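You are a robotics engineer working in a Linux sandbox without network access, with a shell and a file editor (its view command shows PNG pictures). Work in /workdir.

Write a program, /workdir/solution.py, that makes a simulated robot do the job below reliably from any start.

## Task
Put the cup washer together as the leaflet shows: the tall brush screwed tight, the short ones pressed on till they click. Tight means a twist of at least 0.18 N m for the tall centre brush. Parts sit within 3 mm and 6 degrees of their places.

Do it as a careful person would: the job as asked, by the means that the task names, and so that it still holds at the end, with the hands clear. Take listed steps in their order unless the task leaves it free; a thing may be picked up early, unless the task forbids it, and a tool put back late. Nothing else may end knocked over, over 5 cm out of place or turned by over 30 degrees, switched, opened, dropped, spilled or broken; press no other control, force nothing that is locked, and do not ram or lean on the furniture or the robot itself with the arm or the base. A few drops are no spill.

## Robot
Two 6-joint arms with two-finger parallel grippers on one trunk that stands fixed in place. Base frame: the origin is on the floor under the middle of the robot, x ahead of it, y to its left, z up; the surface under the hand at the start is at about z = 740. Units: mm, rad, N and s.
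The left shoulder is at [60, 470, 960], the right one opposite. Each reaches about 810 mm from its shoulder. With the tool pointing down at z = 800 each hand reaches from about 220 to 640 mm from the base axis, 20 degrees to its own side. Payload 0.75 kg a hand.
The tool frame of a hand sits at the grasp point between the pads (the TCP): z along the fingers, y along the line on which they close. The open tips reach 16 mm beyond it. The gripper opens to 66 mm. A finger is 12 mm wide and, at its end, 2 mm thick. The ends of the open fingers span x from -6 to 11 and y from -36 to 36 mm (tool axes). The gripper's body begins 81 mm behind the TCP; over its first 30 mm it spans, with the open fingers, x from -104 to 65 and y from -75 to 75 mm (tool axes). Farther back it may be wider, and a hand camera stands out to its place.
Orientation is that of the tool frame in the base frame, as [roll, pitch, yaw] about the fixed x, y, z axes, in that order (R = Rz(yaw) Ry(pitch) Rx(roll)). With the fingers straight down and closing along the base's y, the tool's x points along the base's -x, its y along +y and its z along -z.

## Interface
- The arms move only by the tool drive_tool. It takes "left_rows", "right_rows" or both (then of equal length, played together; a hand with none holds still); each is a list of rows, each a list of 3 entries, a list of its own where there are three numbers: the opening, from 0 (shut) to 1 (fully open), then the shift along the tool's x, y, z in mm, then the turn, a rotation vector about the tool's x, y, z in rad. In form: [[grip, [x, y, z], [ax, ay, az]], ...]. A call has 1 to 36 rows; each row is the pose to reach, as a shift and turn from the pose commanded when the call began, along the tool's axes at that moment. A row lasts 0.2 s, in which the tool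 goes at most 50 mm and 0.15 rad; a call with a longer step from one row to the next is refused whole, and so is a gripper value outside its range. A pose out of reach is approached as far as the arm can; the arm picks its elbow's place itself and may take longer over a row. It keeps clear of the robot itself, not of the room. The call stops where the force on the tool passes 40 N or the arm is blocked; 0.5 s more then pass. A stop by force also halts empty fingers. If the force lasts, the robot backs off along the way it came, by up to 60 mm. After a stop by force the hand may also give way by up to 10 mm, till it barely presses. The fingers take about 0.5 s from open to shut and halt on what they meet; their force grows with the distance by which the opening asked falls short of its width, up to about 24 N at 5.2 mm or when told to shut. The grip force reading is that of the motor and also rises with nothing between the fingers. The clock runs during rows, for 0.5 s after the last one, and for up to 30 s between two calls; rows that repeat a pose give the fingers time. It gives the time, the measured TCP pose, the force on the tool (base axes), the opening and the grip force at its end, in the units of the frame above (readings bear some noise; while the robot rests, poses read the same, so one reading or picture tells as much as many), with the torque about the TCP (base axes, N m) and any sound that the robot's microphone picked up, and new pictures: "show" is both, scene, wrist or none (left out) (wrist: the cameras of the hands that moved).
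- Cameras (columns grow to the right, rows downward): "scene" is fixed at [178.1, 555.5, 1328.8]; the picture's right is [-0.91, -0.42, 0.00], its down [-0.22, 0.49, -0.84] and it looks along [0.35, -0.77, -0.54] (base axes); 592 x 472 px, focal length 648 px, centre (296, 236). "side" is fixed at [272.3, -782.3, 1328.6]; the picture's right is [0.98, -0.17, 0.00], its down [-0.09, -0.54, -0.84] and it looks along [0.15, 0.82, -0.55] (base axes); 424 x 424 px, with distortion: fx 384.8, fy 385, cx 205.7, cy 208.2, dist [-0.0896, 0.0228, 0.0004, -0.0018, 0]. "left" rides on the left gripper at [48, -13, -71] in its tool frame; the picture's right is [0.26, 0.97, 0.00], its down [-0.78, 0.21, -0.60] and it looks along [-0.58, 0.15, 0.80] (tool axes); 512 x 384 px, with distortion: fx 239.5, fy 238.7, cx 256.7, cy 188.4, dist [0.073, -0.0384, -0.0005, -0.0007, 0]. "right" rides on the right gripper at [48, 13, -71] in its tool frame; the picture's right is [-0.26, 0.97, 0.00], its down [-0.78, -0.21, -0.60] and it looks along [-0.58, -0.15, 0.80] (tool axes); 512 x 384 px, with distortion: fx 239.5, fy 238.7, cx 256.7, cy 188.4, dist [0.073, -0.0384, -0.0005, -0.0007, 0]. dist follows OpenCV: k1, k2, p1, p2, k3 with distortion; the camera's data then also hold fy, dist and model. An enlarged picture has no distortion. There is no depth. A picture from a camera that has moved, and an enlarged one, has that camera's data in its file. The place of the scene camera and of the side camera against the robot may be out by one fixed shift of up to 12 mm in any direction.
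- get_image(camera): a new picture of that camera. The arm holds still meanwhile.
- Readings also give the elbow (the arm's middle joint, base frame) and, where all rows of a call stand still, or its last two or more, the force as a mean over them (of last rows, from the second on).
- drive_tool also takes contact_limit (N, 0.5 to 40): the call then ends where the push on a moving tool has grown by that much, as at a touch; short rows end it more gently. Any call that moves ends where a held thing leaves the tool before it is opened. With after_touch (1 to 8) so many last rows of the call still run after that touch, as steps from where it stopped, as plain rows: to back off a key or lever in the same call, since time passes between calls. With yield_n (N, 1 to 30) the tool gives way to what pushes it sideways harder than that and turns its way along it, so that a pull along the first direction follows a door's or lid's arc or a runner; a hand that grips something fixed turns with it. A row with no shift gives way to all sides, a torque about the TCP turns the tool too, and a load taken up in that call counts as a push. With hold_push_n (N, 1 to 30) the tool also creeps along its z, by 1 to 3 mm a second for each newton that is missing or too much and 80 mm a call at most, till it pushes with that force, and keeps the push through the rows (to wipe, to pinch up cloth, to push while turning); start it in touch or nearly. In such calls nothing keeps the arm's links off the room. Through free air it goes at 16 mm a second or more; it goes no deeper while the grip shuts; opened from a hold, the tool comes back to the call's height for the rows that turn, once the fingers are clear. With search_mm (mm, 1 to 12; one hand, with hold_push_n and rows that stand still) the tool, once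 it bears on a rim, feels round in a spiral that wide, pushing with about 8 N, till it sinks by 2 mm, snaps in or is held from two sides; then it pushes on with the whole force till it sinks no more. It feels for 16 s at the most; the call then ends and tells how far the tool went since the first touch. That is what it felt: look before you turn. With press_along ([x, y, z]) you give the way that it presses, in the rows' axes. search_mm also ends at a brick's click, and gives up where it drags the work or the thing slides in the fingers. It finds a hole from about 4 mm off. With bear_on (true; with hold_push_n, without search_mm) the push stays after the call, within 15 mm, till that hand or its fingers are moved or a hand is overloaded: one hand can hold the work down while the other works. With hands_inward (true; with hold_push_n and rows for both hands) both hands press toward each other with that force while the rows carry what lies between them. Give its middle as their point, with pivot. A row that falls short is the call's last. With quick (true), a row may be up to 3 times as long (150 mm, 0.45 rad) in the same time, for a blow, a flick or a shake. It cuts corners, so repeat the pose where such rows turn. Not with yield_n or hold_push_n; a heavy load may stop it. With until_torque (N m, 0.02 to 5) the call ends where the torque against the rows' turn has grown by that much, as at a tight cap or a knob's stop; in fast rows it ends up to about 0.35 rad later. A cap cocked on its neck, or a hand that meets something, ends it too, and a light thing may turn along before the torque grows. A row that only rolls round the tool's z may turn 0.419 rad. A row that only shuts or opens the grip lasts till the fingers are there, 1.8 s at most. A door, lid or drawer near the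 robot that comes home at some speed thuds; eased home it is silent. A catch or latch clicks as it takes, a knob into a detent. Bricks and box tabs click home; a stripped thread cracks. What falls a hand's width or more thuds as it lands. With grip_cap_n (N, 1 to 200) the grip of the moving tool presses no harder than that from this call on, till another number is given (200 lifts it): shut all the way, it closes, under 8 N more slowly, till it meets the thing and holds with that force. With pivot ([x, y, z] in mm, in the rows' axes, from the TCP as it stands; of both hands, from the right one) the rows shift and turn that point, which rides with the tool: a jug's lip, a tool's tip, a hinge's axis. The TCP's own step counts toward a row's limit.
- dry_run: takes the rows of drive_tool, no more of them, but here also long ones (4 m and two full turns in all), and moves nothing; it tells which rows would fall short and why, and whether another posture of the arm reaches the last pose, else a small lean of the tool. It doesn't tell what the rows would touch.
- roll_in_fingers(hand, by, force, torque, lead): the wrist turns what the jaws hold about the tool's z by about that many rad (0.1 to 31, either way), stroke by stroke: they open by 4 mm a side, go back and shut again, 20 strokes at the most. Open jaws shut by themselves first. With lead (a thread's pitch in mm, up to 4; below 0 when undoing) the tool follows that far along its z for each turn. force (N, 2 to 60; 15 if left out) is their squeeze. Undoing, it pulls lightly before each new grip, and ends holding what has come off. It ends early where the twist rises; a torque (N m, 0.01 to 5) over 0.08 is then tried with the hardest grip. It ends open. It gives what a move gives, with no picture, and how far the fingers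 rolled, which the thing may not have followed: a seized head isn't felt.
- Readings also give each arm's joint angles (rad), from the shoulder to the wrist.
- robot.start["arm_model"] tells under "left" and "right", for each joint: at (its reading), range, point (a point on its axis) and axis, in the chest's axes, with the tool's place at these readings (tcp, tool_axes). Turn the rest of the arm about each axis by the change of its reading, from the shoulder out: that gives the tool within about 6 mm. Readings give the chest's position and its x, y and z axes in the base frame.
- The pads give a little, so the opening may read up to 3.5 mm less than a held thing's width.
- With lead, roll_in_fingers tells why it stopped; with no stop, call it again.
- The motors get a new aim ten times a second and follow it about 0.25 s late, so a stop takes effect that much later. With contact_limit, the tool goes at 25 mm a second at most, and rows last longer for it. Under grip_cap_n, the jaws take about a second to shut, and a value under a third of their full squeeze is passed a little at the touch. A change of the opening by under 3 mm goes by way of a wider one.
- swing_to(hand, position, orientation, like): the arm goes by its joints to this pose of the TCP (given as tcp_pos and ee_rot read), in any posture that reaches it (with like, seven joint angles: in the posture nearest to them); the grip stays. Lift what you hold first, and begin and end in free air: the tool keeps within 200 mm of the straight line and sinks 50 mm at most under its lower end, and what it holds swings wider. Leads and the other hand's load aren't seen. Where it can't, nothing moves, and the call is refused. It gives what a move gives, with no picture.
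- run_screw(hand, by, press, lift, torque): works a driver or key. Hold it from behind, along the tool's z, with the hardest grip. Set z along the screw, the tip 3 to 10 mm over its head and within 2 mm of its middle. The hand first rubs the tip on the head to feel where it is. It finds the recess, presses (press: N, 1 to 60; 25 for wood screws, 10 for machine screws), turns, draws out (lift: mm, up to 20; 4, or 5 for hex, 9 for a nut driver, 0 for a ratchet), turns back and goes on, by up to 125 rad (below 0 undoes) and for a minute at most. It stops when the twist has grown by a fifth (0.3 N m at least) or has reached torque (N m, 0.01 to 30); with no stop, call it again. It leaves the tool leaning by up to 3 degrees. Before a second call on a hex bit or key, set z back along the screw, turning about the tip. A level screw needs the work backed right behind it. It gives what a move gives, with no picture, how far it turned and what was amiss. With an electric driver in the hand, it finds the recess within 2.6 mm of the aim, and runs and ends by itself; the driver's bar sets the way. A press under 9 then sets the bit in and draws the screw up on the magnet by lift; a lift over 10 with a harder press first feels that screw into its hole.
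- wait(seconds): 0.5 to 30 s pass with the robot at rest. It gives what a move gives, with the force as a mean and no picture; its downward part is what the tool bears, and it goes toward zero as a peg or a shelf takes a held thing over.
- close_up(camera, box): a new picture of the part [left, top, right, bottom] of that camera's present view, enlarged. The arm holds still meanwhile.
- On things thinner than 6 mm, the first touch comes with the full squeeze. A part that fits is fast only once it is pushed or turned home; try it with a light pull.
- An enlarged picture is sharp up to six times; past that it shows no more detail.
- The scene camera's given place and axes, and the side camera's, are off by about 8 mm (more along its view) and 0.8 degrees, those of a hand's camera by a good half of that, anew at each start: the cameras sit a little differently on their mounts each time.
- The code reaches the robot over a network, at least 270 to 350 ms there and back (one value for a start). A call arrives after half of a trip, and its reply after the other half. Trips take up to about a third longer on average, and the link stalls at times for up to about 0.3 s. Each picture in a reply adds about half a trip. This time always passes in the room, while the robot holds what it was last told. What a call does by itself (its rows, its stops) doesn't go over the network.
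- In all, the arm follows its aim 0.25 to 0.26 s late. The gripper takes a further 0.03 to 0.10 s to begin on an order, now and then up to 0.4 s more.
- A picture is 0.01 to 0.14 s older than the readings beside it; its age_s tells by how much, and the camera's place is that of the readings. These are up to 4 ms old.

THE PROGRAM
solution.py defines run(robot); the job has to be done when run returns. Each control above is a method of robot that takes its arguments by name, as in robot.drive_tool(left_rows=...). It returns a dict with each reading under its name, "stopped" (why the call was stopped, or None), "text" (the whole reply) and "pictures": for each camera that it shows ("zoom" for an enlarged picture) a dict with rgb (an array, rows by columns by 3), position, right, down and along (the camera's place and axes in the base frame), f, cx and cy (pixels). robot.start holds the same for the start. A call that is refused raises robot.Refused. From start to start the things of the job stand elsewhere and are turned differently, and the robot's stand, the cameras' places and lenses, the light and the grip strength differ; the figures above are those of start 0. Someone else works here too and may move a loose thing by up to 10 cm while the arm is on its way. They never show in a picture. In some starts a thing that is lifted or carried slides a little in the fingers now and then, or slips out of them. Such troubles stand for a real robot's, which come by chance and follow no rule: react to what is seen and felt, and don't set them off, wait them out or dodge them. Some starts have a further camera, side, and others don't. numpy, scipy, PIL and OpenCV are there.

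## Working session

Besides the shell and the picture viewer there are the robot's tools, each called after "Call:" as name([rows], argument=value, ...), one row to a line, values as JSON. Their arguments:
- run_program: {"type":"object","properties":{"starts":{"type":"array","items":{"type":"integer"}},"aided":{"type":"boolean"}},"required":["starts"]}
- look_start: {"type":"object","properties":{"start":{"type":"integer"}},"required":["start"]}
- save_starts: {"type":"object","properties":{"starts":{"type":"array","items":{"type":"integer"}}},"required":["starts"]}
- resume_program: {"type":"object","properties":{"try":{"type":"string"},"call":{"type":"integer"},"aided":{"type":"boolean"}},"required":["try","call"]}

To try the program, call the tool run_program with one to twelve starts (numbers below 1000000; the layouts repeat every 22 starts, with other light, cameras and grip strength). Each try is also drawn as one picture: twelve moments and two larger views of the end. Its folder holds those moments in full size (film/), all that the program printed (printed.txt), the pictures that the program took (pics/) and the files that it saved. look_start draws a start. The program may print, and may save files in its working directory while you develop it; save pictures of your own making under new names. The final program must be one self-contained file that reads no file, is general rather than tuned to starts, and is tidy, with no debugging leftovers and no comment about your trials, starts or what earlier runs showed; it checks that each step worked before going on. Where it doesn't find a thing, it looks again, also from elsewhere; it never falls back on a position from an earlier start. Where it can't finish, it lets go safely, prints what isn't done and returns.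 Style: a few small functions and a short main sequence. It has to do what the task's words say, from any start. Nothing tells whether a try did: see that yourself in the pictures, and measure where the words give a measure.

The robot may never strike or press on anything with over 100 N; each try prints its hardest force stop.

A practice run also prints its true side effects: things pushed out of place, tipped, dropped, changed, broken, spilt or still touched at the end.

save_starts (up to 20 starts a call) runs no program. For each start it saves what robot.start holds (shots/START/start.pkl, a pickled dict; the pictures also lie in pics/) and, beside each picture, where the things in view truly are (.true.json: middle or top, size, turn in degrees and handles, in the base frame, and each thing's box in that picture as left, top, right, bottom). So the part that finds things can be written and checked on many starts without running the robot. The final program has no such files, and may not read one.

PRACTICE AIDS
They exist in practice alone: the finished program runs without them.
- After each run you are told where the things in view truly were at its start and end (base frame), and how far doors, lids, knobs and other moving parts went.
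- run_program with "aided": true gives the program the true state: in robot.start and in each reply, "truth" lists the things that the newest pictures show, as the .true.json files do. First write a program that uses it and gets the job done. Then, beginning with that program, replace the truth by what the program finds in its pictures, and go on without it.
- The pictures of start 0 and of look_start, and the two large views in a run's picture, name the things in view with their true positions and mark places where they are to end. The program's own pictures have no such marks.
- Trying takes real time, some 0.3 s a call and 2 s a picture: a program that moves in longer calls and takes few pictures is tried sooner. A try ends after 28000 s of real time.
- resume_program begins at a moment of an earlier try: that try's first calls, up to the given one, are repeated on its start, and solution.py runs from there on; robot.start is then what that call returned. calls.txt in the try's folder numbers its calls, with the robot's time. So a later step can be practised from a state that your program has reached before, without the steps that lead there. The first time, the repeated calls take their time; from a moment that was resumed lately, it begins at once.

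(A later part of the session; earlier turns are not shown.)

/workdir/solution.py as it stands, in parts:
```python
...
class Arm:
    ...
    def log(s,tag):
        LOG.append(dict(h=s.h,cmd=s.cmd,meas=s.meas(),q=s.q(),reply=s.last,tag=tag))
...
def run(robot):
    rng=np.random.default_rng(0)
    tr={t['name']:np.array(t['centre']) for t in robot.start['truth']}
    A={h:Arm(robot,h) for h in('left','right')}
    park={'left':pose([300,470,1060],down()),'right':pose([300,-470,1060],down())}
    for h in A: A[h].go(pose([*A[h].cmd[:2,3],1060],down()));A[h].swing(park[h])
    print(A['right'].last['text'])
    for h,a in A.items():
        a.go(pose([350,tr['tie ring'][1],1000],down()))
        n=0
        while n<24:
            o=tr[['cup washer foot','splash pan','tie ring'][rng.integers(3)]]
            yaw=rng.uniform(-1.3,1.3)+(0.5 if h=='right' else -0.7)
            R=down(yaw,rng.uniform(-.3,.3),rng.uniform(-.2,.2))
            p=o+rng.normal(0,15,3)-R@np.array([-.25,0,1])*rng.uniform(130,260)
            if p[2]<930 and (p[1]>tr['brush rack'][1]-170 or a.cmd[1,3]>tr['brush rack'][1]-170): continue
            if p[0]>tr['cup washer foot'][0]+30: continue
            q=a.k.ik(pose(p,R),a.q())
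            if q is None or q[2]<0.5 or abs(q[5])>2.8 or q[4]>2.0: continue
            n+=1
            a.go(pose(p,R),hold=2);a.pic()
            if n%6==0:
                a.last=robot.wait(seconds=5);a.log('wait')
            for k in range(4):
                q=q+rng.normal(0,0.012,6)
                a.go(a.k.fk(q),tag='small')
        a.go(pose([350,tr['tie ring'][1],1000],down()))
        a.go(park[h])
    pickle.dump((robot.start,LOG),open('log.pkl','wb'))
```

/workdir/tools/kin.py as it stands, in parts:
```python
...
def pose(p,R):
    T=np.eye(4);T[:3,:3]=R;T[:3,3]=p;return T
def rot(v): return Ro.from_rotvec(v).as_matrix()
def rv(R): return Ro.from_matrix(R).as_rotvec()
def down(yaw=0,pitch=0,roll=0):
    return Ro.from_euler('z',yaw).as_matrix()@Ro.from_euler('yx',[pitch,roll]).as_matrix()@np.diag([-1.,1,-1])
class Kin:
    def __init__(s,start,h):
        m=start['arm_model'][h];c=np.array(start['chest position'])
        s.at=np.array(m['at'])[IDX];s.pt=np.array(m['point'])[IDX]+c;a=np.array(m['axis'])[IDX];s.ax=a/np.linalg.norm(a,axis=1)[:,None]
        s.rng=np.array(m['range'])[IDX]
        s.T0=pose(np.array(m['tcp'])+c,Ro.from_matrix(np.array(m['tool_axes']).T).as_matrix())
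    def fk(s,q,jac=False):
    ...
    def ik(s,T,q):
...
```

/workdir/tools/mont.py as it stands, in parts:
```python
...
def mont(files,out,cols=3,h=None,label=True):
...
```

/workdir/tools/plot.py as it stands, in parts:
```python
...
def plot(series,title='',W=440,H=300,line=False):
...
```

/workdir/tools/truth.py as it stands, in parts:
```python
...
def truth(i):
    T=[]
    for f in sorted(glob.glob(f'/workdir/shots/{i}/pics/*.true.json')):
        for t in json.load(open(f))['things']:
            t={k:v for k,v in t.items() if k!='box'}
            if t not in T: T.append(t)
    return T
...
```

View /workdir/tmp/a.png

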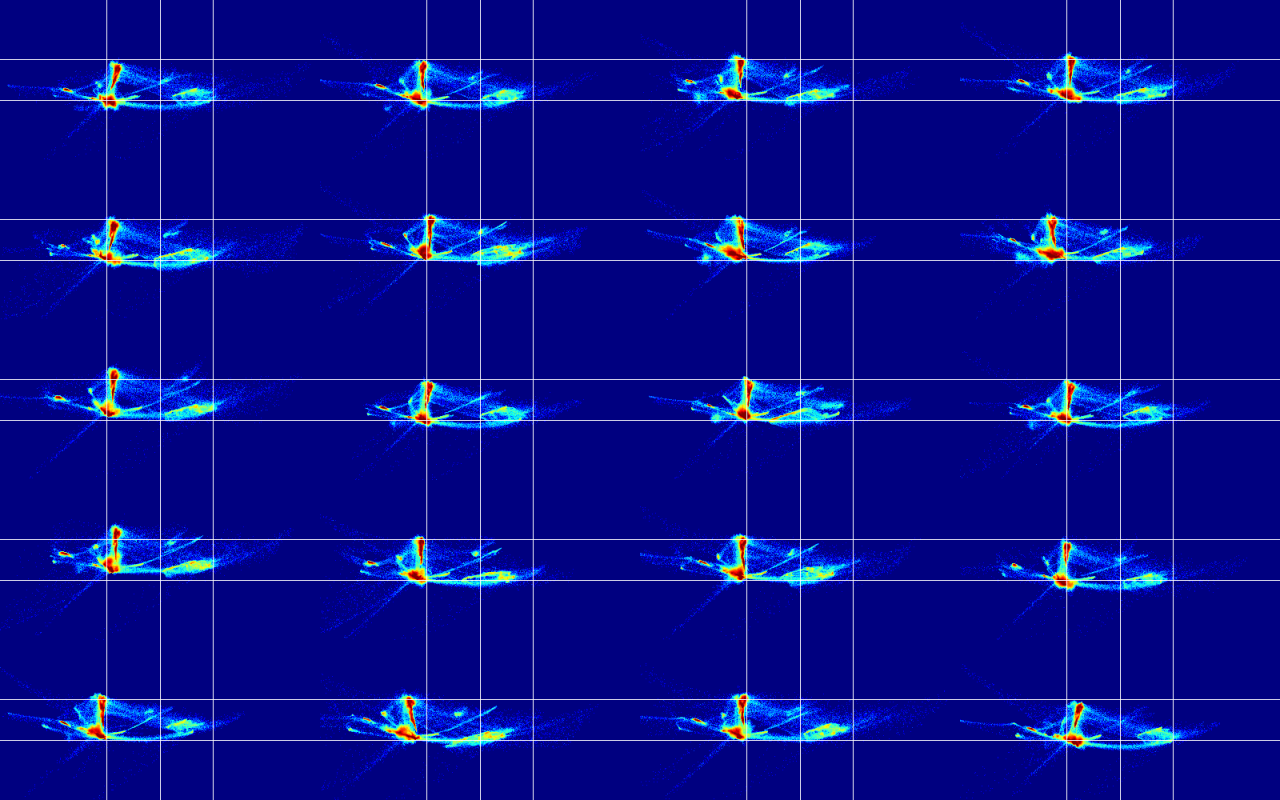

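```bash
cd /workdir; cat > tools/vis.py <<'EOF'
import cv2, numpy as np
from scipy import ndimage
from kin import pose, rot, rv
TABLE=740.
NONE,BLUE,METAL,DARK,FUZZ,HOLE=range(6)
inv=np.linalg.inv
def apply(T,P): return P@T[:3,:3].T+T[:3,3]
def unit(v): return v/np.linalg.norm(v,axis=-1,keepdims=True)
DIM=dict(pitch=54.,footR=85.,footH=14.,footC=2.,pinR=5.,pinH=37.,pinC=2.,studR=4.,studH=32.,panR=80.,panW=4.,panH=18.,panF=3.,holeR=6.,
         eyeR=11.5,eyeI=7.3,ringH=12.,bandO=57.,bandI=51.,tipR=6.5,tipC=2.5,shortH=116.,colR=10.,colT=96.,colB=93.,sockR=11.,sockH=24.,
         capR=14.,capB=123.,tallH=147.,tsockR=11.,capC=1.5)
def shapes(D=DIM):
    g=type('D',(),D)
    C=[(g.pitch,0),(0,g.pitch),(-g.pitch,0),(0,-g.pitch)]
    # x, y, inner r, outer r, bottom, top, chamfer, stuff
    S=dict(
     foot=[(0,0,0,g.footR,0,g.footH,g.footC,METAL),(0,0,0,g.studR,g.footH,g.studH,.8,METAL)]+[(x,y,0,g.pinR,g.footH,g.pinH,g.pinC,METAL) for x,y in C],
     pan=[(0,0,g.panR-g.panW,g.panR,0,g.panH,0,BLUE),(0,0,0,g.panR-g.panW,0,g.panF,0,BLUE)]+[(x,y,0,g.holeR,0,g.panF,0,HOLE) for x,y in C+[(0,0)]],
     ring=[(0,0,g.bandI,g.bandO,0,g.ringH,0,BLUE)]+[(x,y,g.eyeI,g.eyeR,0,g.ringH,0,BLUE) for x,y in C]+[(x,y,0,g.eyeI,0,g.ringH,0,HOLE) for x,y in C],
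     short=[(0,0,0,g.tipR,g.colT,g.shortH,g.tipC,DARK),(0,0,0,g.colR,g.colB,g.colT,0,DARK),(0,0,0,19.5,24,88,0,FUZZ),(0,0,0,g.sockR,0,g.sockH,0,DARK)],
     tall=[(0,0,0,g.capR,g.capB,g.tallH,g.capC,BLUE),(0,0,0,26,18,120,0,FUZZ),(0,0,0,g.tsockR,0,20,0,BLUE)])
    return {k:np.array(v,float) for k,v in S.items()}
SHAPES=shapes()
class Body:
    def __init__(s,T,kind=None,sigma=None):
        s.T=np.array(T,float);s.kind=kind;s.sigma=sigma
def flat(x,y,z,yaw=0): return pose([x,y,z],rot([0,0,yaw]))
def camera_pose(p):
    u,_,v=np.linalg.svd(np.array([p['right'],p['down'],p['along']]).T)
    return pose(p['position'],u@v)
class View:
    def __init__(s,p,eye=None):
        s.eye=eye or Body(camera_pose(p));s.f=p['f'];s.c=np.array([p['cx'],p['cy']])-.5;rgb=np.asarray(p['rgb'],np.float32)
        s.valid=np.ones(rgb.shape[:2],np.float32)
        if 'dist' in p:
            K=np.array([[s.f,0,s.c[0]],[0,p['fy'],s.c[1]],[0,0,1]]);N=K.copy();N[1,1]=s.f
            rgb=cv2.undistort(rgb,K,np.array(p['dist'],float),None,N);s.valid=cv2.undistort(s.valid,K,np.array(p['dist'],float),None,N)
        s.raw=rgb;s.rgb=cv2.GaussianBlur(rgb,(0,0),.8)
    def pixels(s,P): return P[...,:2]/np.maximum(P[...,2:],1)*s.f+s.c
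    def project(s,P): return s.pixels(apply(inv(s.eye.T),P))
    def rays(s,uv):
        d=(uv-s.c)/s.f
        return np.concatenate([d,np.ones_like(d[...,:1])],-1)@s.eye.T[:3,:3].T
    def on_plane(s,uv,z):
        d=s.rays(uv);o=s.eye.T[:3,3]
        return o+d*((z-o[2])/d[...,2:])
def sample(img,uv):
    uv=uv.astype(np.float32);m=uv.reshape(uv.shape[0],-1,2)
    return cv2.remap(img,m,None,cv2.INTER_LINEAR).reshape(uv.shape[:-1]+img.shape[2:])
def colours(rgb):
    l=np.log(rgb+3);u=l[...,2]-l[...,0];v=l[...,1]-(l[...,0]+l[...,2])/2
    blue=np.clip((u-v-.15)/.25,0,1);green=np.clip((v-.06)/.09,0,1)*(1-blue)
    return blue,green,l.mean(-1)
def span(o,d,r):
    a=(d[...,:2]**2).sum(-1)+1e-12;b=(o*d[...,:2]).sum(-1);q=b*b-a*((o*o).sum(-1)-r*r)
    w=np.sqrt(np.where(q>0,q,np.nan))
    return (-b-w)/a,(-b+w)/a
def cast(origin,rays,bodies):
    depth=np.full(len(rays),np.inf);stuff=np.zeros(len(rays),int)
    for b in bodies:
        S=SHAPES[b.kind];o=apply(inv(b.T),origin);d=(rays@b.T[:3,:3])[:,None]
        z=(S[:,4:6].T[:,None]-o[2])/(d[...,2]+1e-12);o=o[:2]-S[:,:2]
        t0,t1=span(o,d,S[:,3]);t0=np.maximum(t0,z.min(0));t1=np.minimum(t1,z.max(0))
        i0,i1=span(o,d,S[:,2]);t=np.where((i0<t0)&(t0<i1),i1,t0)
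        for k in np.flatnonzero(S[:,7]==HOLE):
            t=np.where((t0[:,[k]]-1e-6<t)&(t<t1[:,[k]]),t1[:,[k]],t)
        t=np.where((t<t1-1e-6)&(t>0),t,np.inf)
        k=t.argmin(1);t=t.min(1);m=t<depth;depth[m]=t[m];stuff[m]=S[k[m],7]
    return depth,stuff
def outline(body,view,gap=5):
    o=apply(inv(body.T),view.eye.T[:3,3]);P=[];D=[];I=[]
    for k,(x,y,ri,ro,z0,z1,ch,stuff) in enumerate(SHAPES[body.kind]):
        if stuff==FUZZ: continue
        step=max(gap*np.linalg.norm(o-[x,y,z1])/view.f,ro/40)
        step=min(step,ro/3)
        rings=[(ro,z0),(ro,z1-ch)]+[(ro-ch,z1)]*int(ch>0)+[(ri,z0),(ri,z1)]*int(ri>0)
        for j,(r,z) in enumerate(rings):
            a=np.arange(0,2*np.pi,step/r);c,s=np.cos(a),np.sin(a)
            P.append(np.c_[x+r*c,y+r*s,z+0*a]);D.append(np.c_[-s,c,0*a]);I.append(np.c_[0*a+k,0*a+j,a,0*a])
        dist=np.hypot(o[0]-x,o[1]-y)
        if dist>ro and stuff!=HOLE:
            for a in np.arctan2(o[1]-y,o[0]-x)+np.array([1,-1])*np.arccos(ro/dist):
                z=np.arange(z0,z1-ch,step*np.hypot(dist,o[2]-z1)/dist)
                P.append(np.c_[0*z+x+ro*np.cos(a),0*z+y+ro*np.sin(a),z]);D.append(np.c_[0*z,0*z,0*z+1]);I.append(np.c_[0*z+k,0*z-1,0*z+a,(z-z0)/(z1-ch-z0)])
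    return np.vstack(P),np.vstack(D),np.vstack(I)
def match(view,body,bodies,reach,inner):
    P,D,I=outline(body,view);M=inv(view.eye.T)@body.T;Q=apply(M,P);uv=view.pixels(Q)
    t=unit(view.pixels(apply(M,P+.01*D))-uv+1e-12);h,w=view.valid.shape
    ok=(Q[:,2]>20)&(uv>4).all(1)&(uv<[w-5,h-5]).all(1)
    P,Q,uv,t,I=P[ok],Q[ok],uv[ok],t[ok],I[ok];n=t[:,::-1]*[1,-1];o=view.eye.T[:3,3]
    e=(.05*view.f/Q[:,2])[:,None]
    da,a=cast(o,view.rays(uv-e*n),bodies);db,b=cast(o,view.rays(uv+e*n),bodies)
    flip=db<da;n[flip]*=-1;a,b=np.where(flip,b,a),np.where(flip,a,b)
    ok=(np.abs(np.minimum(da,db)-Q[:,2])<4)&(a!=FUZZ)&((a!=b)|inner)
    P,uv,t,n,a,b,I=P[ok],uv[ok],t[ok],n[ok],a[ok],b[ok],I[ok]
    if not len(P): return None
    k=np.arange(-int(reach)-4,int(reach)+5);line=uv[:,None]+k[:,None]*n[:,None]
    c=sum(sample(view.rgb,line+j*t[:,None]) for j in(-1.5,0,1.5))/3;valid=sample(view.valid,line)>.99
    blue,green,light=colours(c);grey=1-blue-green;lit=np.clip((light-3.5)/.3,0,1)
    like=np.stack([np.maximum(green,grey*lit),blue,grey*lit,grey*np.clip((4.9-light)/.3,0,1),grey])
    r=np.arange(len(P));fore=like[a,r];back=np.where(((b==NONE)&(a==METAL))[:,None],green,like[b,r])
    same=(a==b)[:,None]
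    fits=np.where(same,fore[:,:-6]*back[:,6:],np.clip(fore[:,:-6]-fore[:,6:],0,1)*back[:,6:])*valid[:,:-6]*valid[:,6:]
    g=np.linalg.norm(c[:,2:]-c[:,:-2],axis=2);lo,mid,hi=g[:,1:-3],g[:,2:-2],g[:,3:-1]
    score=fits*(mid>=lo)*(mid>hi)*(mid>4)*(fits>.3)*np.sqrt(mid)*np.exp(-.5*(k[3:-3]/reach)**2)
    j=score.argmax(1);ok=score[r,j]>0;lo,mid,hi=lo[r,j],mid[r,j],hi[r,j]
    off=k[3:-3][j]+.5*(hi-lo)/np.maximum(2*mid-lo-hi,1e-6)
    return dict(view=view,body=body,P=P[ok],uv=(uv+off[:,None]*n)[ok],n=n[ok],I=I[ok],same=same[ok,0],asked=len(P),miss=uv[~ok])
def residual(m,jac=True):
    v,b=m['view'],m['body'];M=inv(v.eye.T)@b.T;Q=apply(M,m['P']);n=m['n']
    r=((v.pixels(Q)-m['uv'])*n).sum(1)
    g=np.c_[n,-(n*Q[:,:2]).sum(1)/Q[:,2]]*(v.f/Q[:,2:]);h=g@M[:3,:3]
    return r,-np.c_[g,np.cross(Q,g)],np.c_[h,np.cross(m['P'],h)]
def twist(T): return np.r_[T[:3,3],rv(T[:3,:3])]
def nudge(x): return pose(x[:3],rot(x[3:]))
def fit(views,bodies,free,reaches=(20,10,5,3,2),hidden=()):
    """free: {body: sigma6}"""
    names=list(free);prior={b:b.T.copy() for b in names};W=np.concatenate([1/np.maximum(free[b],1e-7)**2 for b in names])
    for reach in reaches:
        ms=[m for v in views for b in bodies for m in [match(v,b,list(bodies)+list(hidden),reach,reach<=3)] if m and len(m['P'])]
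        for it in range(5):
            H=np.diag(W);g=W*np.concatenate([twist(inv(prior[b])@b.T) for b in names]);c=max(.4,reach/(2+it))
            for m in ms:
                r,Jc,Jb=residual(m);J=np.zeros((len(r),len(W)))
                for b,Jx in((m['view'].eye,Jc),(m['body'],Jb)):
                    if b in free: i=6*names.index(b);J[:,i:i+6]=Jx
                w=1/(1+(r/c)**2)**2/(4*c*c);H+=J.T@(J*w[:,None]);g+=J.T@(w*r);m['r']=r
            x=-np.linalg.solve(H,g)
            for i,b in enumerate(names): b.T=b.T@nudge(x[6*i:6*i+6])
    return ms,H
def draw(view,ms,z=2):
    im=cv2.resize(view.raw[...,::-1].clip(0,255).astype(np.uint8),None,fx=z,fy=z,interpolation=cv2.INTER_CUBIC)
    for m in ms:
        if m['view'] is not view: continue
        uv=view.project(apply(m['body'].T,m['P']))
        for p,q,r in zip(uv,m['uv'],m['r']):
            cv2.circle(im,tuple(np.int32((p+.5)*z)),1,(0,255,0) if abs(r)<.7 else (0,0,255),-1)
        for p in m['miss']: cv2.circle(im,tuple(np.int32((p+.5)*z)),1,(0,255,255),-1)
    return im
NAMES={'cup washer foot':'foot','splash pan':'pan','tie ring':'ring','tall centre brush':'tall','short side brush':'short'}
def true_bodies(truth):
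    return [Body(flat(*t['centre'][:2],t['foot_top_z'][0],np.radians(t['yaw']+(45 if 0 else 0))),NAMES[t['name']]) for t in truth if t['name'] in NAMES and not t['tilt']]
def load_pic(f):
    import json
    p=json.load(open(f.replace('.png','.json')));p['rgb']=cv2.imread(f)[...,::-1];return p
EOF
cat > tmp/t1.py <<'EOF'
import sys;sys.path.insert(0,'tools')
from vis import *;from truth import *;from mont import mont
import time
B=true_bodies(truth(0));out=[]
for ids in((8,9,10,11,13),(14,15,16,17)):
    ps=[load_pic(f'runs/002_start0/pics/{i:03d}_zoom.png') for i in ids];eye=Body(camera_pose(ps[0]));T0=eye.T.copy()
    V=[View(p,eye) for p in ps];t=time.time()
    fit(V,B,{eye:[5,5,5,.02,.02,.02]},(80,60,40,20,10))
    ms,H=fit(V,B,{eye:[5,5,5,.02,.02,.02],**{b:[.5,.5,0,0,0,.01] for b in B}},(10,5,3,3));print(time.time()-t,twist(inv(T0)@eye.T))
    out+=[draw(v,ms,1) for v in V]
mont(out[:6],'tmp/a.png',3)
EOF
rm -f tmp/a.png; python tmp/t1.py
```

```text
2.1928675174713135 [ 0.82  6.73 -2.23  0.    0.   -0.  ]
1.798846960067749 [0.42 7.94 4.92 0.   0.   0.  ]
```

View /workdir/tmp/a.png

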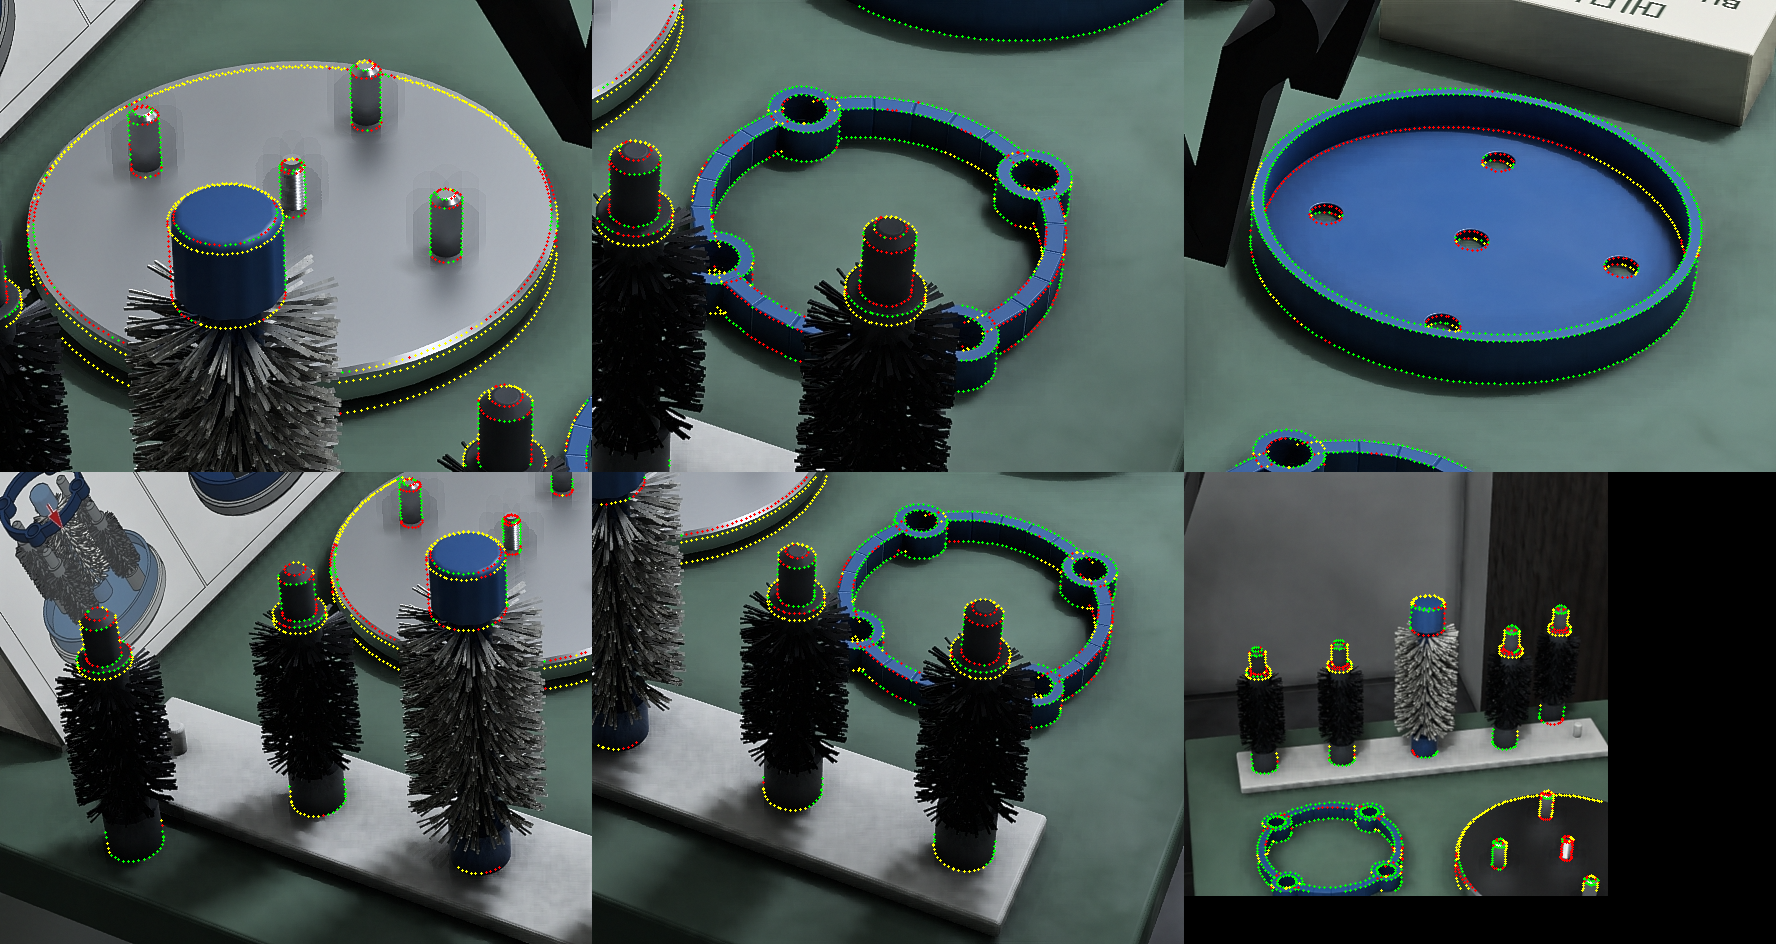

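```bash
cd /workdir; python - <<'EOF'
s=open('tools/vis.py').read()
s=s.replace("footH=14.,","footB=4.,footH=16.,").replace("g.footR,0,g.footH","g.footR,g.footB,g.footH").replace("colR=10.,colT=96.,colB=93.","colR=9.5,colT=97.,colB=94.").replace("capB=123.","capB=125.")
open('tools/vis.py','w').write(s)
EOF
cat > tools/dimfit.py <<'EOF'
import vis
from vis import *
from scipy.optimize import least_squares
def points(S,I):
    s=S[I[:,0].astype(int)];j=I[:,1].astype(int);a=I[:,2]
    x,y,ri,ro,z0,z1,ch,_=s.T
    j=np.where((ch==0)&(j>=2),j+1,j)
    r=np.choose(j+1,[ro,ro,ro,ro-ch,ri,ri]);z=np.choose(j+1,[z0+I[:,3]*(z1-ch-z0),z0,z1-ch,z1,z0,z1])
    return np.c_[x+r*np.cos(a),y+r*np.sin(a),z]
def dimfit(ms,free,keys):
    names=list(free);T0={b:b.T.copy() for b in names};d0=np.array([DIM[k] for k in keys]);sig=np.concatenate([np.array(free[b])+1e-9 for b in names])
    def f(x):
        S=shapes({**DIM,**dict(zip(keys,d0+x[:len(keys)]))});y=x[len(keys):]*sig
        for i,b in enumerate(names): b.T=T0[b]@nudge(y[6*i:6*i+6])
        return np.concatenate([((m['view'].project(apply(m['body'].T,points(S[m['body'].kind],m['I'])))-m['uv'])*m['n']).sum(1) for m in ms]+[x*.3])
    r=least_squares(f,np.zeros(len(keys)+len(sig)),loss='cauchy',f_scale=.5,max_nfev=15,diff_step=None);f(r.x)
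    DIM.update(zip(keys,d0+r.x[:len(keys)]));SHAPES.update(shapes(DIM))
    return np.median(np.abs(r.fun))
EOF
cat > tmp/t1.py <<'EOF'
import sys;sys.path.insert(0,'tools')
from vis import *;from truth import *;from mont import mont;from dimfit import *
B=true_bodies(truth(0));V=[];free={b:[.3,.3,0,0,0,.01] for b in B}
for ids in((8,9,10,11,13),(14,15,16,17)):
    ps=[load_pic(f'runs/002_start0/pics/{i:03d}_zoom.png') for i in ids];eye=Body(camera_pose(ps[0]));T0=eye.T.copy()
    v=[View(p,eye) for p in ps]
    fit(v,B,{eye:[5,5,5,.02,.02,.02]},(80,60,40,20,10));V+=v;free[eye]=[5,5,5,.02,.02,.02]
keys=[k for k in DIM if k not in('footR','panR','panH','ringH','shortH','tallH','pinH','sockH')]
for it in range(5):
    ms=[m for v in V for b in B for m in [match(v,b,B,[5,4,3,2,2][it],True)] if m and len(m['P'])]
    print(dimfit(ms,free,keys))
print({k:round(float(v),2) for k,v in DIM.items()})
ms,H=fit(V,B,free,(2,))
mont([draw(V[i],ms,1) for i in(0,1,2,6,7,8)],'tmp/a.png',3)
EOF
rm -f tmp/a.png; python tmp/t1.py
```

```text
0.20369852765979882
0.17509506441447406
0.1752391480923995
0.16087501683502928
0.15940001245074292
{'pitch': 54.01, 'footR': 85.0, 'footB': 18.27, 'footH': 16.0, 'footC': 2.09, 'pinR': 4.91, 'pinH': 37.0, 'pinC': 1.97, 'studR': 2.52, 'studH': 30.79, 'panR': 80.0, 'panW': 4.07, 'panH': 18.0, 'panF': 3.88, 'holeR': 5.92, 'eyeR': 11.48, 'eyeI': 7.43, 'ringH': 12.0, 'bandO': 56.71, 'bandI': 50.75, 'tipR': 6.15, 'tipC': 2.78, 'shortH': 116.0, 'colR': 10.06, 'colT': 95.67, 'colB': 94.53, 'sockR': 10.87, 'sockH': 24.0, 'capR': 13.56, 'capB': 124.63, 'tallH': 147.0, 'tsockR': 11.85, 'capC': 0.57}
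```

View /workdir/tmp/a.png

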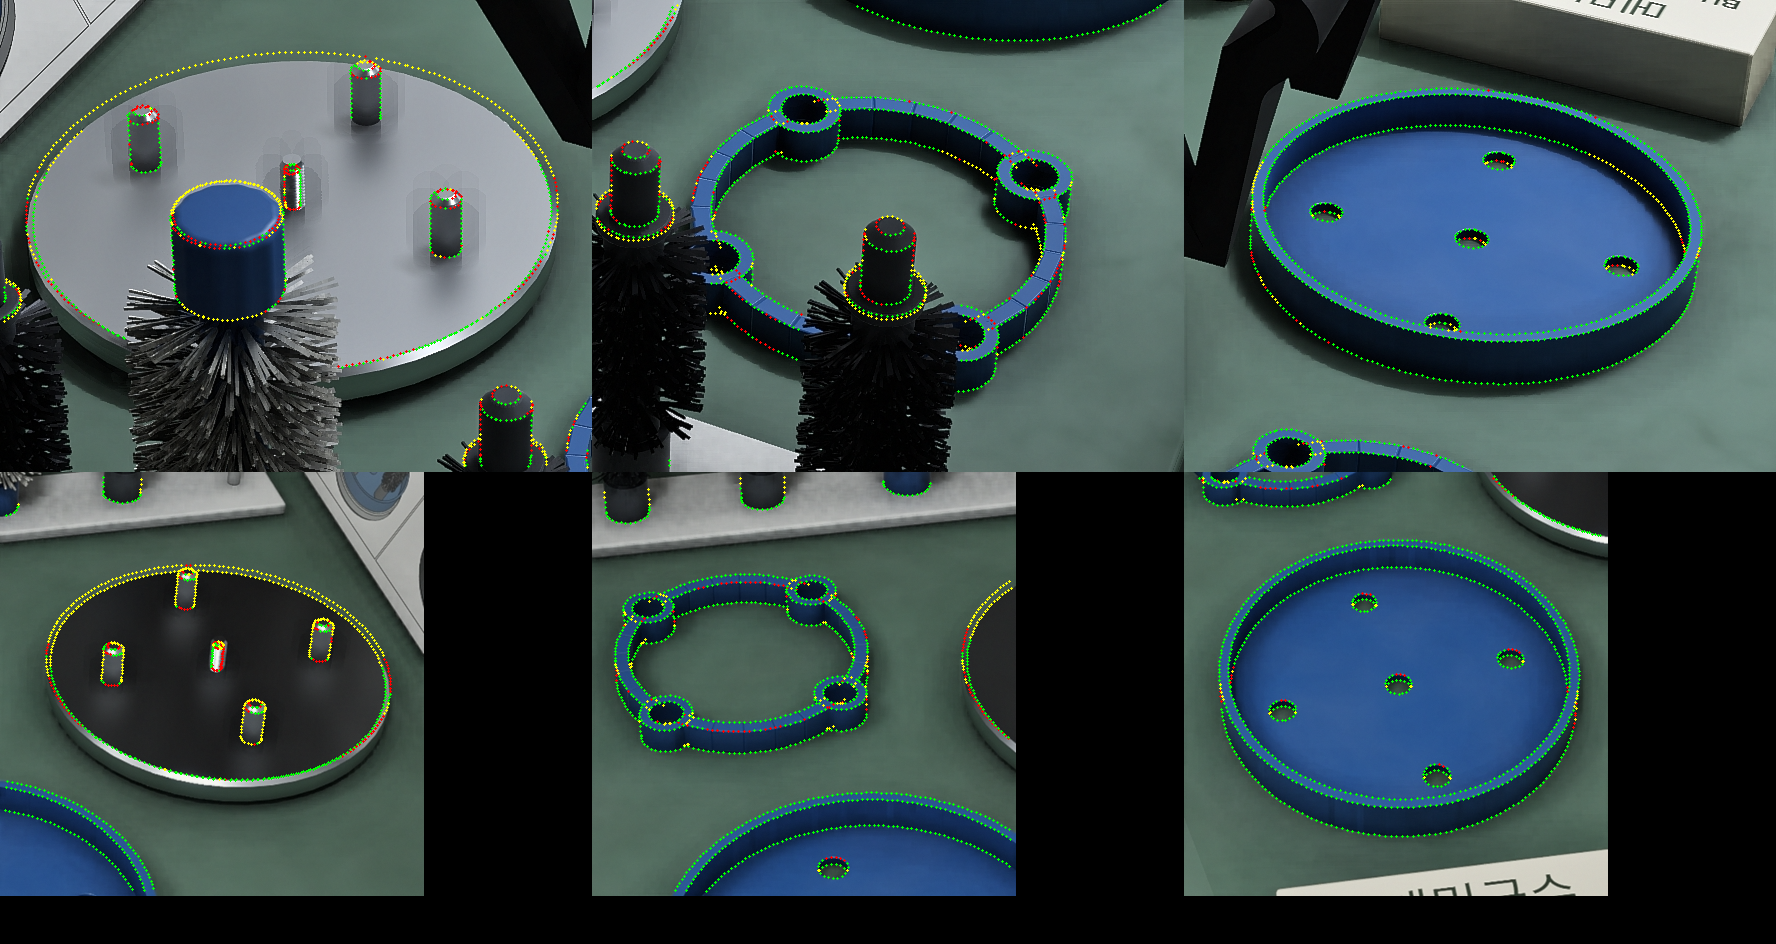

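```bash
cd /workdir; python - <<'EOF'
import re
s=open('tools/vis.py').read()
a=s.index('DIM=dict');b=s.index('def shapes')
s=s[:a]+'''DIM=dict(pitch=54.,footR=85.,footB=4.,footH=16.,footC=2.,pinR=5.,pinH=37.,pinC=2.,studR=3.8,studH=33.,panR=80.,panW=4.,panH=18.,panF=4.,holeR=6.,
         eyeR=11.5,eyeI=7.5,ringH=12.,bandO=56.8,bandI=50.8,tipR=6.5,tipC=2.7,shortH=116.,colR=10.,colT=96.,colB=92.,sockR=11.,sockH=24.,
         capR=13.7,capB=125.,tallH=147.,tsockR=12.,capC=1.5)
'''+s[b:]
open('tools/vis.py','w').write(s)
EOF
cat > tmp/cal1.py <<'EOF'
import sys;sys.path.insert(0,'tools')
from vis import *;from kin import *;from mont import mont
import pickle
OUT={}
for st in(12,2,5):
    s,L=pickle.load(open(f'runs/004_start{st}/log.pkl','rb'))
    A=true_bodies(s['truth']);B=[b for b in A if b.kind in('foot','pan','ring')];Hd=[b for b in A if b not in B]
    for h in('left','right'):
        k=Kin(s,h);rows=[];ims=[]
        for e in [e for e in L if e['h']==h and e['tag']=='pic']:
            v=View(e['pic']);T0=v.eye.T.copy();best=(-1,)
            for w in([0,0],[.05,0],[-.05,0],[0,.05],[0,-.05]):
                v.eye.T=T0@nudge(np.array([0,0,0,*w,0]))
                fit([v],B,{v.eye:[3,3,3,.05,.05,.05]},(20,12,8),Hd)
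                ms,H=fit([v],B,{v.eye:[8,8,8,.05,.05,.05]},(5,3,2),Hd)
                n=sum((np.abs(m['r'])<.6).sum() for m in ms);tot=sum(m['asked'] for m in ms)
                if n>best[0]: best=(n,v.eye.T.copy(),ms,H,tot)
                if n>.45*tot: break
            v.eye.T=best[1];ims.append(draw(v,best[2],1))
            rows.append(dict(q=k.ik(e['meas'],0),qr=e['q'],T=best[1],T0=T0,H=best[3],n=best[0],tot=best[4],meas=e['meas'],cmd=e['cmd']))
        OUT[st,h]=(k,rows);print(st,h,[(int(r['n']),r['tot']) for r in rows][:12])
        if st==12 and h=='left': mont(ims[:6],'tmp/a.png',3)
pickle.dump(OUT,open('tmp/cal1.pkl','wb'))
EOF
rm -f tmp/a.png; time python tmp/cal1.py
cat > tmp/cal2.py <<'EOF'
import sys;sys.path.insert(0,'tools')
from vis import *;from kin import *
import pickle
from scipy.optimize import least_squares
OUT=pickle.load(open('tmp/cal1.pkl','rb'))
for (st,h),(k,rows) in OUT.items():
    rows=[r for r in rows if r['n']>.3*r['tot'] and r['n']>120]
    E=np.array([np.r_[r['T'][:3,3]-r['T0'][:3,3],np.degrees(rv(r['T'][:3,:3]@r['T0'][:3,:3].T))] for r in rows]);print(st,h,len(rows),'raw',E.mean(0),E.std(0))
    def pred(x,r):
        q=r['qr'];dq=x[:6].copy()
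        a=q[1];b=q[1]+q[2]
        T,J=k.fk(q,True);lever=-J[2]/1000
        dq[[1,2,4]]+=x[12:15]*lever[[1,2,4]];dq[3]+=x[15]*lever[3]
        return k.fk(q+dq)@inv(T)@r['T0']@nudge(x[6:12])
    sig=np.array([.05]*6+[5]*3+[.01]*3+[.1]*4)
    def f(x): return np.concatenate([twist(inv(r['T'])@pred(x*sig,r))/[1,1,1,.004,.004,.004] for r in rows]+[x])
    r=least_squares(f,np.zeros(16),loss='soft_l1');x=r.x*sig
    print('  dq',np.degrees(x[:6]),'mount',x[6:9],np.degrees(x[9:12]),'flex',np.degrees(x[12:]))
    E=np.array([np.r_[r['T'][:3,3]-pred(x,r)[:3,3],np.degrees(rv(r['T'][:3,:3]@pred(x,r)[:3,:3].T))] for r in rows]);print('  res',E.std(0),np.median(np.abs(E),0)*1.48)
EOF
python tmp/cal2.py
```

```text
12 left [(183, 1155), (356, 1099), (266, 989), (416, 1167), (266, 1077), (490, 1232), (401, 1150), (328, 1141), (267, 1023), (336, 1184), (348, 1013), (353, 1250)]
12 right [(314, 959), (513, 1479), (282, 913), (578, 1478), (202, 529), (238, 820), (402, 1233), (396, 1074), (376, 1314), (181, 772), (394, 1189), (529, 1272)]
2 left [(251, 1112), (373, 1082), (215, 638), (413, 1158), (431, 1198), (335, 1051), (406, 1209), (443, 1253), (358, 1167), (357, 1118), (479, 1228), (172, 1142)]
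2 right [(335, 857), (146, 784), (410, 1317), (299, 1072), (216, 795), (279, 842), (512, 1312), (389, 1118), (548, 1350), (375, 1170), (462, 1039), (400, 1140)]
5 left [(230, 1154), (326, 1069), (234, 720), (376, 1174), (385, 1218), (263, 1017), (333, 1262), (375, 1178), (185, 871), (339, 1084), (469, 1227), (148, 945)]
5 right [(544, 1272), (388, 1149), (152, 354), (491, 1314), (194, 422), (334, 910), (410, 1261), (494, 1324), (348, 1120), (263, 812), (177, 559), (220, 792)]
12 left 10 raw [ 1.38  5.56 -2.72  1.28  0.05 -1.33] [2.53 1.54 1.67 0.45 0.26 0.14]
  dq [-0.21  0.74  0.41  0.04  0.67 -1.65] mount [ 3.8   0.44 -3.35] [-0.35  0.07  0.09] flex [ 0.19 -2.37  1.44 -1.78]
  res [0.3  1.08 1.13 0.19 0.14 0.13] [0.31 1.23 1.28 0.21 0.14 0.17]
12 right 15 raw [ 4.73  0.34  4.14 -3.74 -2.24  5.58] [3.96 2.92 2.82 0.3  0.74 1.  ]
  dq [ 1.43  1.15 -2.36 -4.82  1.73 -2.17] mount [-1.94  4.84 -4.54] [-0.29  0.08 -0.  ] flex [ 0.72  2.27 -1.52 -2.73]
  res [1.18 1.03 0.85 0.28 0.23 0.28] [1.41 1.2  1.06 0.16 0.23 0.21]
2 left 15 raw [-0.8   3.41  8.28  2.06  0.98 -3.66] [2.89 4.17 2.15 0.8  0.51 0.23]
  dq [-0.67  0.87 -0.99 -0.08  1.66 -4.42] mount [ -1.45   0.34 -12.68] [0.33 0.13 0.26] flex [-0.4   1.   -1.2  -1.62]
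  res [0.79 2.07 0.66 0.24 0.15 0.12] [0.87 1.56 0.65 0.16 0.13 0.07]
2 right 15 raw [-4.01  7.94 -3.53 -0.67 -4.07  5.82] [2.86 2.7  1.12 0.86 0.66 0.8 ]
  dq [ 1.98  0.31  0.47 -3.49 -1.87 -2.46] mount [ 6.34 -3.82  1.06] [-0.2  -0.11 -0.3 ] flex [-0.36 -3.25  0.08  4.22]
  res [1.84 1.32 0.99 0.1  0.24 0.23] [1.38 0.72 0.96 0.13 0.19 0.08]
5 left 14 raw [ 1.89  0.5  -2.39 -1.24  0.21  5.22] [1.48 1.76 1.04 0.95 0.47 0.23]
  dq [-0.29 -0.43  0.46  0.82 -0.05  4.86] mount [ 6.2  -1.21  3.05] [-0.53  0.12 -0.08] flex [ 1.04 -2.5   1.92  2.54]
  res [0.6  1.87 0.88 0.34 0.17 0.19] [0.59 1.2  0.39 0.23 0.12 0.26]
5 right 18 raw [ 3.46 -2.27 -8.05 -0.05  0.48  2.26] [2.08 3.39 1.26 0.69 0.64 0.24]
  dq [-0.35  0.59 -0.3   0.55  0.57 -2.8 ] mount [-0.87 -1.68  7.76] [-0.41  0.13 -0.01] flex [-0.49  0.32 -1.92 -3.3 ]
  res [1.49 1.53 1.07 0.31 0.4  0.17] [0.78 1.05 0.82 0.18 0.2  0.13]
real	2m9.467s
user	2m9.669s
sys	0m0.364s
```

View /workdir/tmp/a.png

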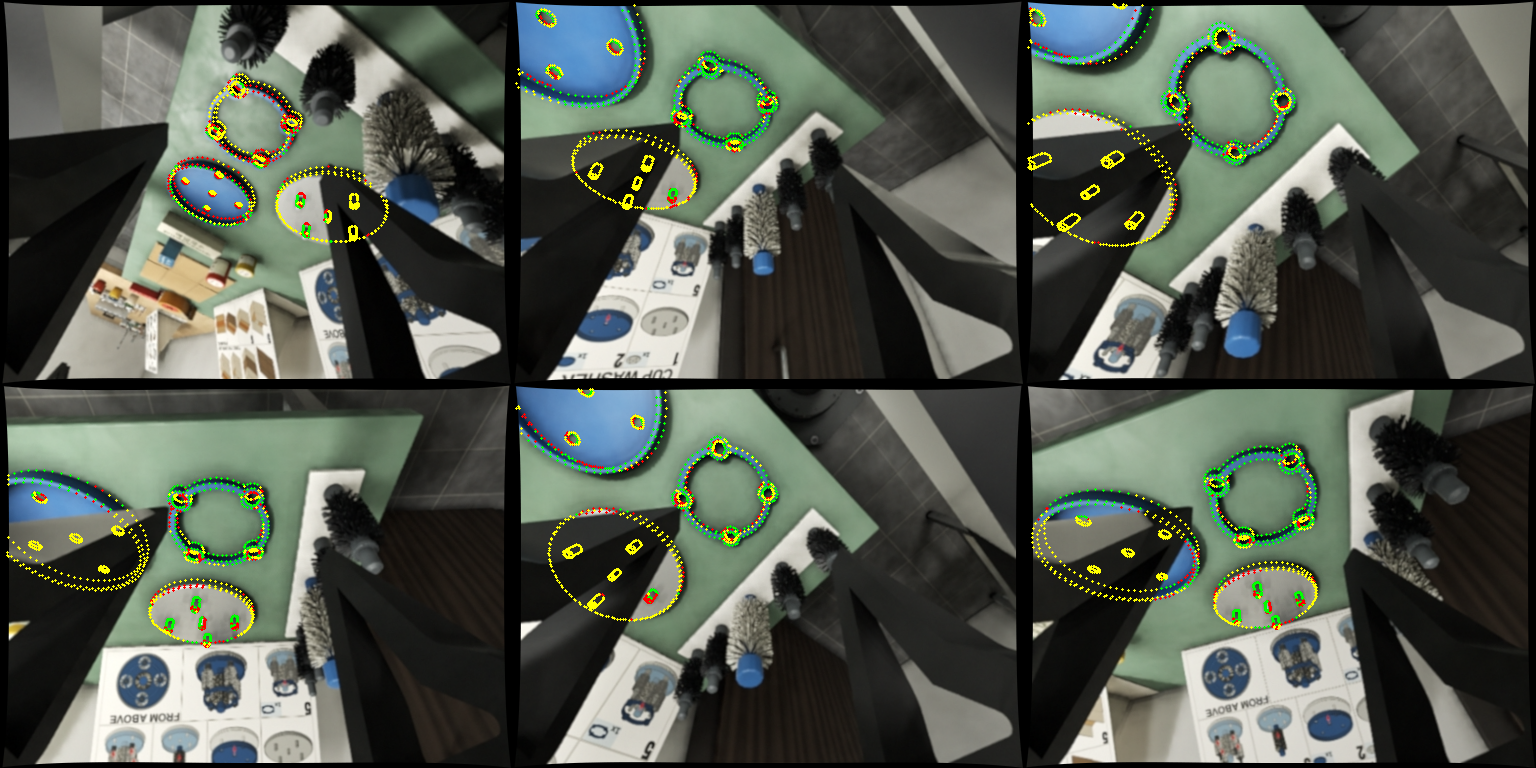

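```bash
cd /workdir; cat > tmp/sysid2.py <<'EOF'
import pickle,sys
sys.path.insert(0,'tools')
from kin import *;from plot import plot;from mont import mont
from scipy.optimize import least_squares
R=[]
for st in (12,2,5):
    s,L=pickle.load(open(f'runs/004_start{st}/log.pkl','rb'))
    h='left';k=Kin(s,h)
    for e in [e for e in L if e['h']==h and e['tag']!='pic'][1:]:
        q=k.ik(e['meas'],0);qc=k.ik(e['cmd'],0);T,J=k.fk(q,True)
        if q[2]>.7: R.append((q,q-qc,J,np.array(e['reply'][h+'_force']),np.array(e['reply'][h+'_wrist_torque']),T))
q,e,J,F,M,T=map(np.array,zip(*R))
Jp=J[:,:3]/1000
tw=np.einsum('nij,ni->nj',J[:,3:],M)
ims=[plot([(e[:,j]*1000,tw[:,j])],f'j{j} torque only') for j in(3,4,5)]
for j in(3,4,5): print(j,np.polyfit(e[:,j],tw[:,j],1),1/np.polyfit(tw[:,j],e[:,j],1)[0])
for back in (0,.1,.2):
    Jw=Jp+np.cross(J[:,3:].transpose(0,2,1),-back*T[:,None,:3,2]).transpose(0,2,1)
    t=np.einsum('nij,ni->nj',Jw,F)+tw
    print(back,[round(np.corrcoef(e[:,j],t[:,j])[0,1],2) for j in range(3)],[np.polyfit(e[:,j],t[:,j],1) for j in range(3)])
ims+=[plot([(e[:,j]*1000,t[:,j])],f'j{j}') for j in(0,1,2)]
def model(x):
    tau=(e-[0,x[6],x[7],0,x[8],0])*x[:6]
    return np.einsum('nij,nj->ni',np.linalg.solve(Jp@Jp.transpose(0,2,1)+x[9]**2*np.eye(3),Jp),tau)
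r=least_squares(lambda x:(model(x)-F).ravel(),[43,265,227,78,37,10,.02,.008,0,.01],loss='soft_l1',x_scale=[50]*6+[.01]*4);print(r.x[:6],r.x[6:]*1000,np.median(abs(r.fun)),F.std(0))
mont(ims,'tmp/a.png',3)
EOF
rm -f tmp/a.png; python tmp/sysid2.py
```

```text
3 [14.9   0.01] 33.68255125163726
4 [18.3  0. ] 91.58004819299984
5 [ 4.1 -0. ] 18.474986189500356
0 [np.float64(0.25), np.float64(0.12), np.float64(0.54)] [array([35.14, -0.06]), array([13.33,  0.55]), array([182.61,  -0.86])]
0.1 [np.float64(0.39), np.float64(0.75), np.float64(0.56)] [array([40.88, -0.03]), array([61.3 , -0.67]), array([125.75,  -0.56])]
0.2 [np.float64(0.5), np.float64(0.93), np.float64(0.56)] [array([46.62, -0.01]), array([109.27,  -1.89]), array([68.88, -0.26])]
[  41.29  110.61  416.81   81.77  262.91 1298.18] [-10.43  18.22 -22.86   0.28] 2.9146396465679434 [ 6.75 10.34  3.59]
```

```bash
cd /workdir; cat > solution.py <<'EOF'
import pickle, os, sys, time
sys.path.insert(0,'/workdir/tools')
from kin import *
LOG=[]
class Arm:
    def __init__(s,robot,h):
        s.r=robot;s.h=h;s.last=robot.start;s.cmd=s.meas();s.grip=1.;s.k=Kin(robot.start,h)
    def meas(s): return pose(s.last[s.h+'_tcp_pos'],Ro.from_euler('xyz',s.last[s.h+'_ee_rot']).as_matrix())
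    def q(s): return s.k.ik(s.meas(),0)
    def swing(s,T):
        s.last=s.r.swing_to(hand=s.h,position=list(T[:3,3]),orientation=list(Ro.from_matrix(T[:3,:3]).as_euler('xyz')),like=s.last[s.h+'_joint angles']);s.cmd=T;s.log('swing')
    def go(s,T,grip=None,hold=0,step=30,tag='go',**kw):
        if grip is not None: s.grip=grip
        D=np.linalg.inv(s.cmd)@T;d=D[:3,3];w=Ro.from_matrix(D[:3,:3]).as_rotvec()
        n=int(max(np.linalg.norm(d)/step,np.linalg.norm(w)/0.12))+1
        rows=[[s.grip,list(d*k/n),list(w*k/n)] for k in list(range(1,n+1))+[n]*hold]
        s.last=s.r.drive_tool(**{s.h+'_rows':rows},**kw);s.cmd=T
        s.log(tag)
    def log(s,tag):
        LOG.append(dict(h=s.h,cmd=s.cmd,meas=s.meas(),q=s.q(),reply=s.last,tag=tag))
def run(robot):
    rng=np.random.default_rng(0)
    A={h:Arm(robot,h) for h in('left','right')}
    park={'left':pose([300,470,1060],down()),'right':pose([300,-470,1060],down())}
    for h in A: A[h].go(pose([*A[h].cmd[:2,3],1060],down()));A[h].swing(park[h])
    a=A['right']
    n=0
    while n<40:
        r=rng.uniform(250,700);az=rng.uniform(.8,1.0)
        T=pose([60+r*np.cos(az),-470+r*np.sin(az),rng.uniform(840,1100)],down(az,-rng.uniform(0,.9),rng.normal(0,.1)))
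        q=a.k.ik(T,0)
        if q is None or q[2]<.55 or q[4]<.3 or abs(q[3])>1: continue
        n+=1
        a.swing(T)
        sg=rng.choice([-1,1],6)
        for d in(1,-1):
            for x in (0.06,0.07,0.072,0.074):
                a.go(a.k.fk(q+d*sg*(x-np.array([.04,0,.02,.03,.03,.03]))),hold=1,tag=(d*sg,x))
    a.swing(pose([450,-235,900],down(.54)))
    for z in list(range(780,715,-5))+list(range(720,800,5)):
        a.go(pose([460,-220,z],down(.56)),grip=0,hold=2,tag='press')
        if a.last['stopped']: break
    pickle.dump((robot.start,LOG),open('log.pkl','wb'))
EOF
```

```text
(no output)
```

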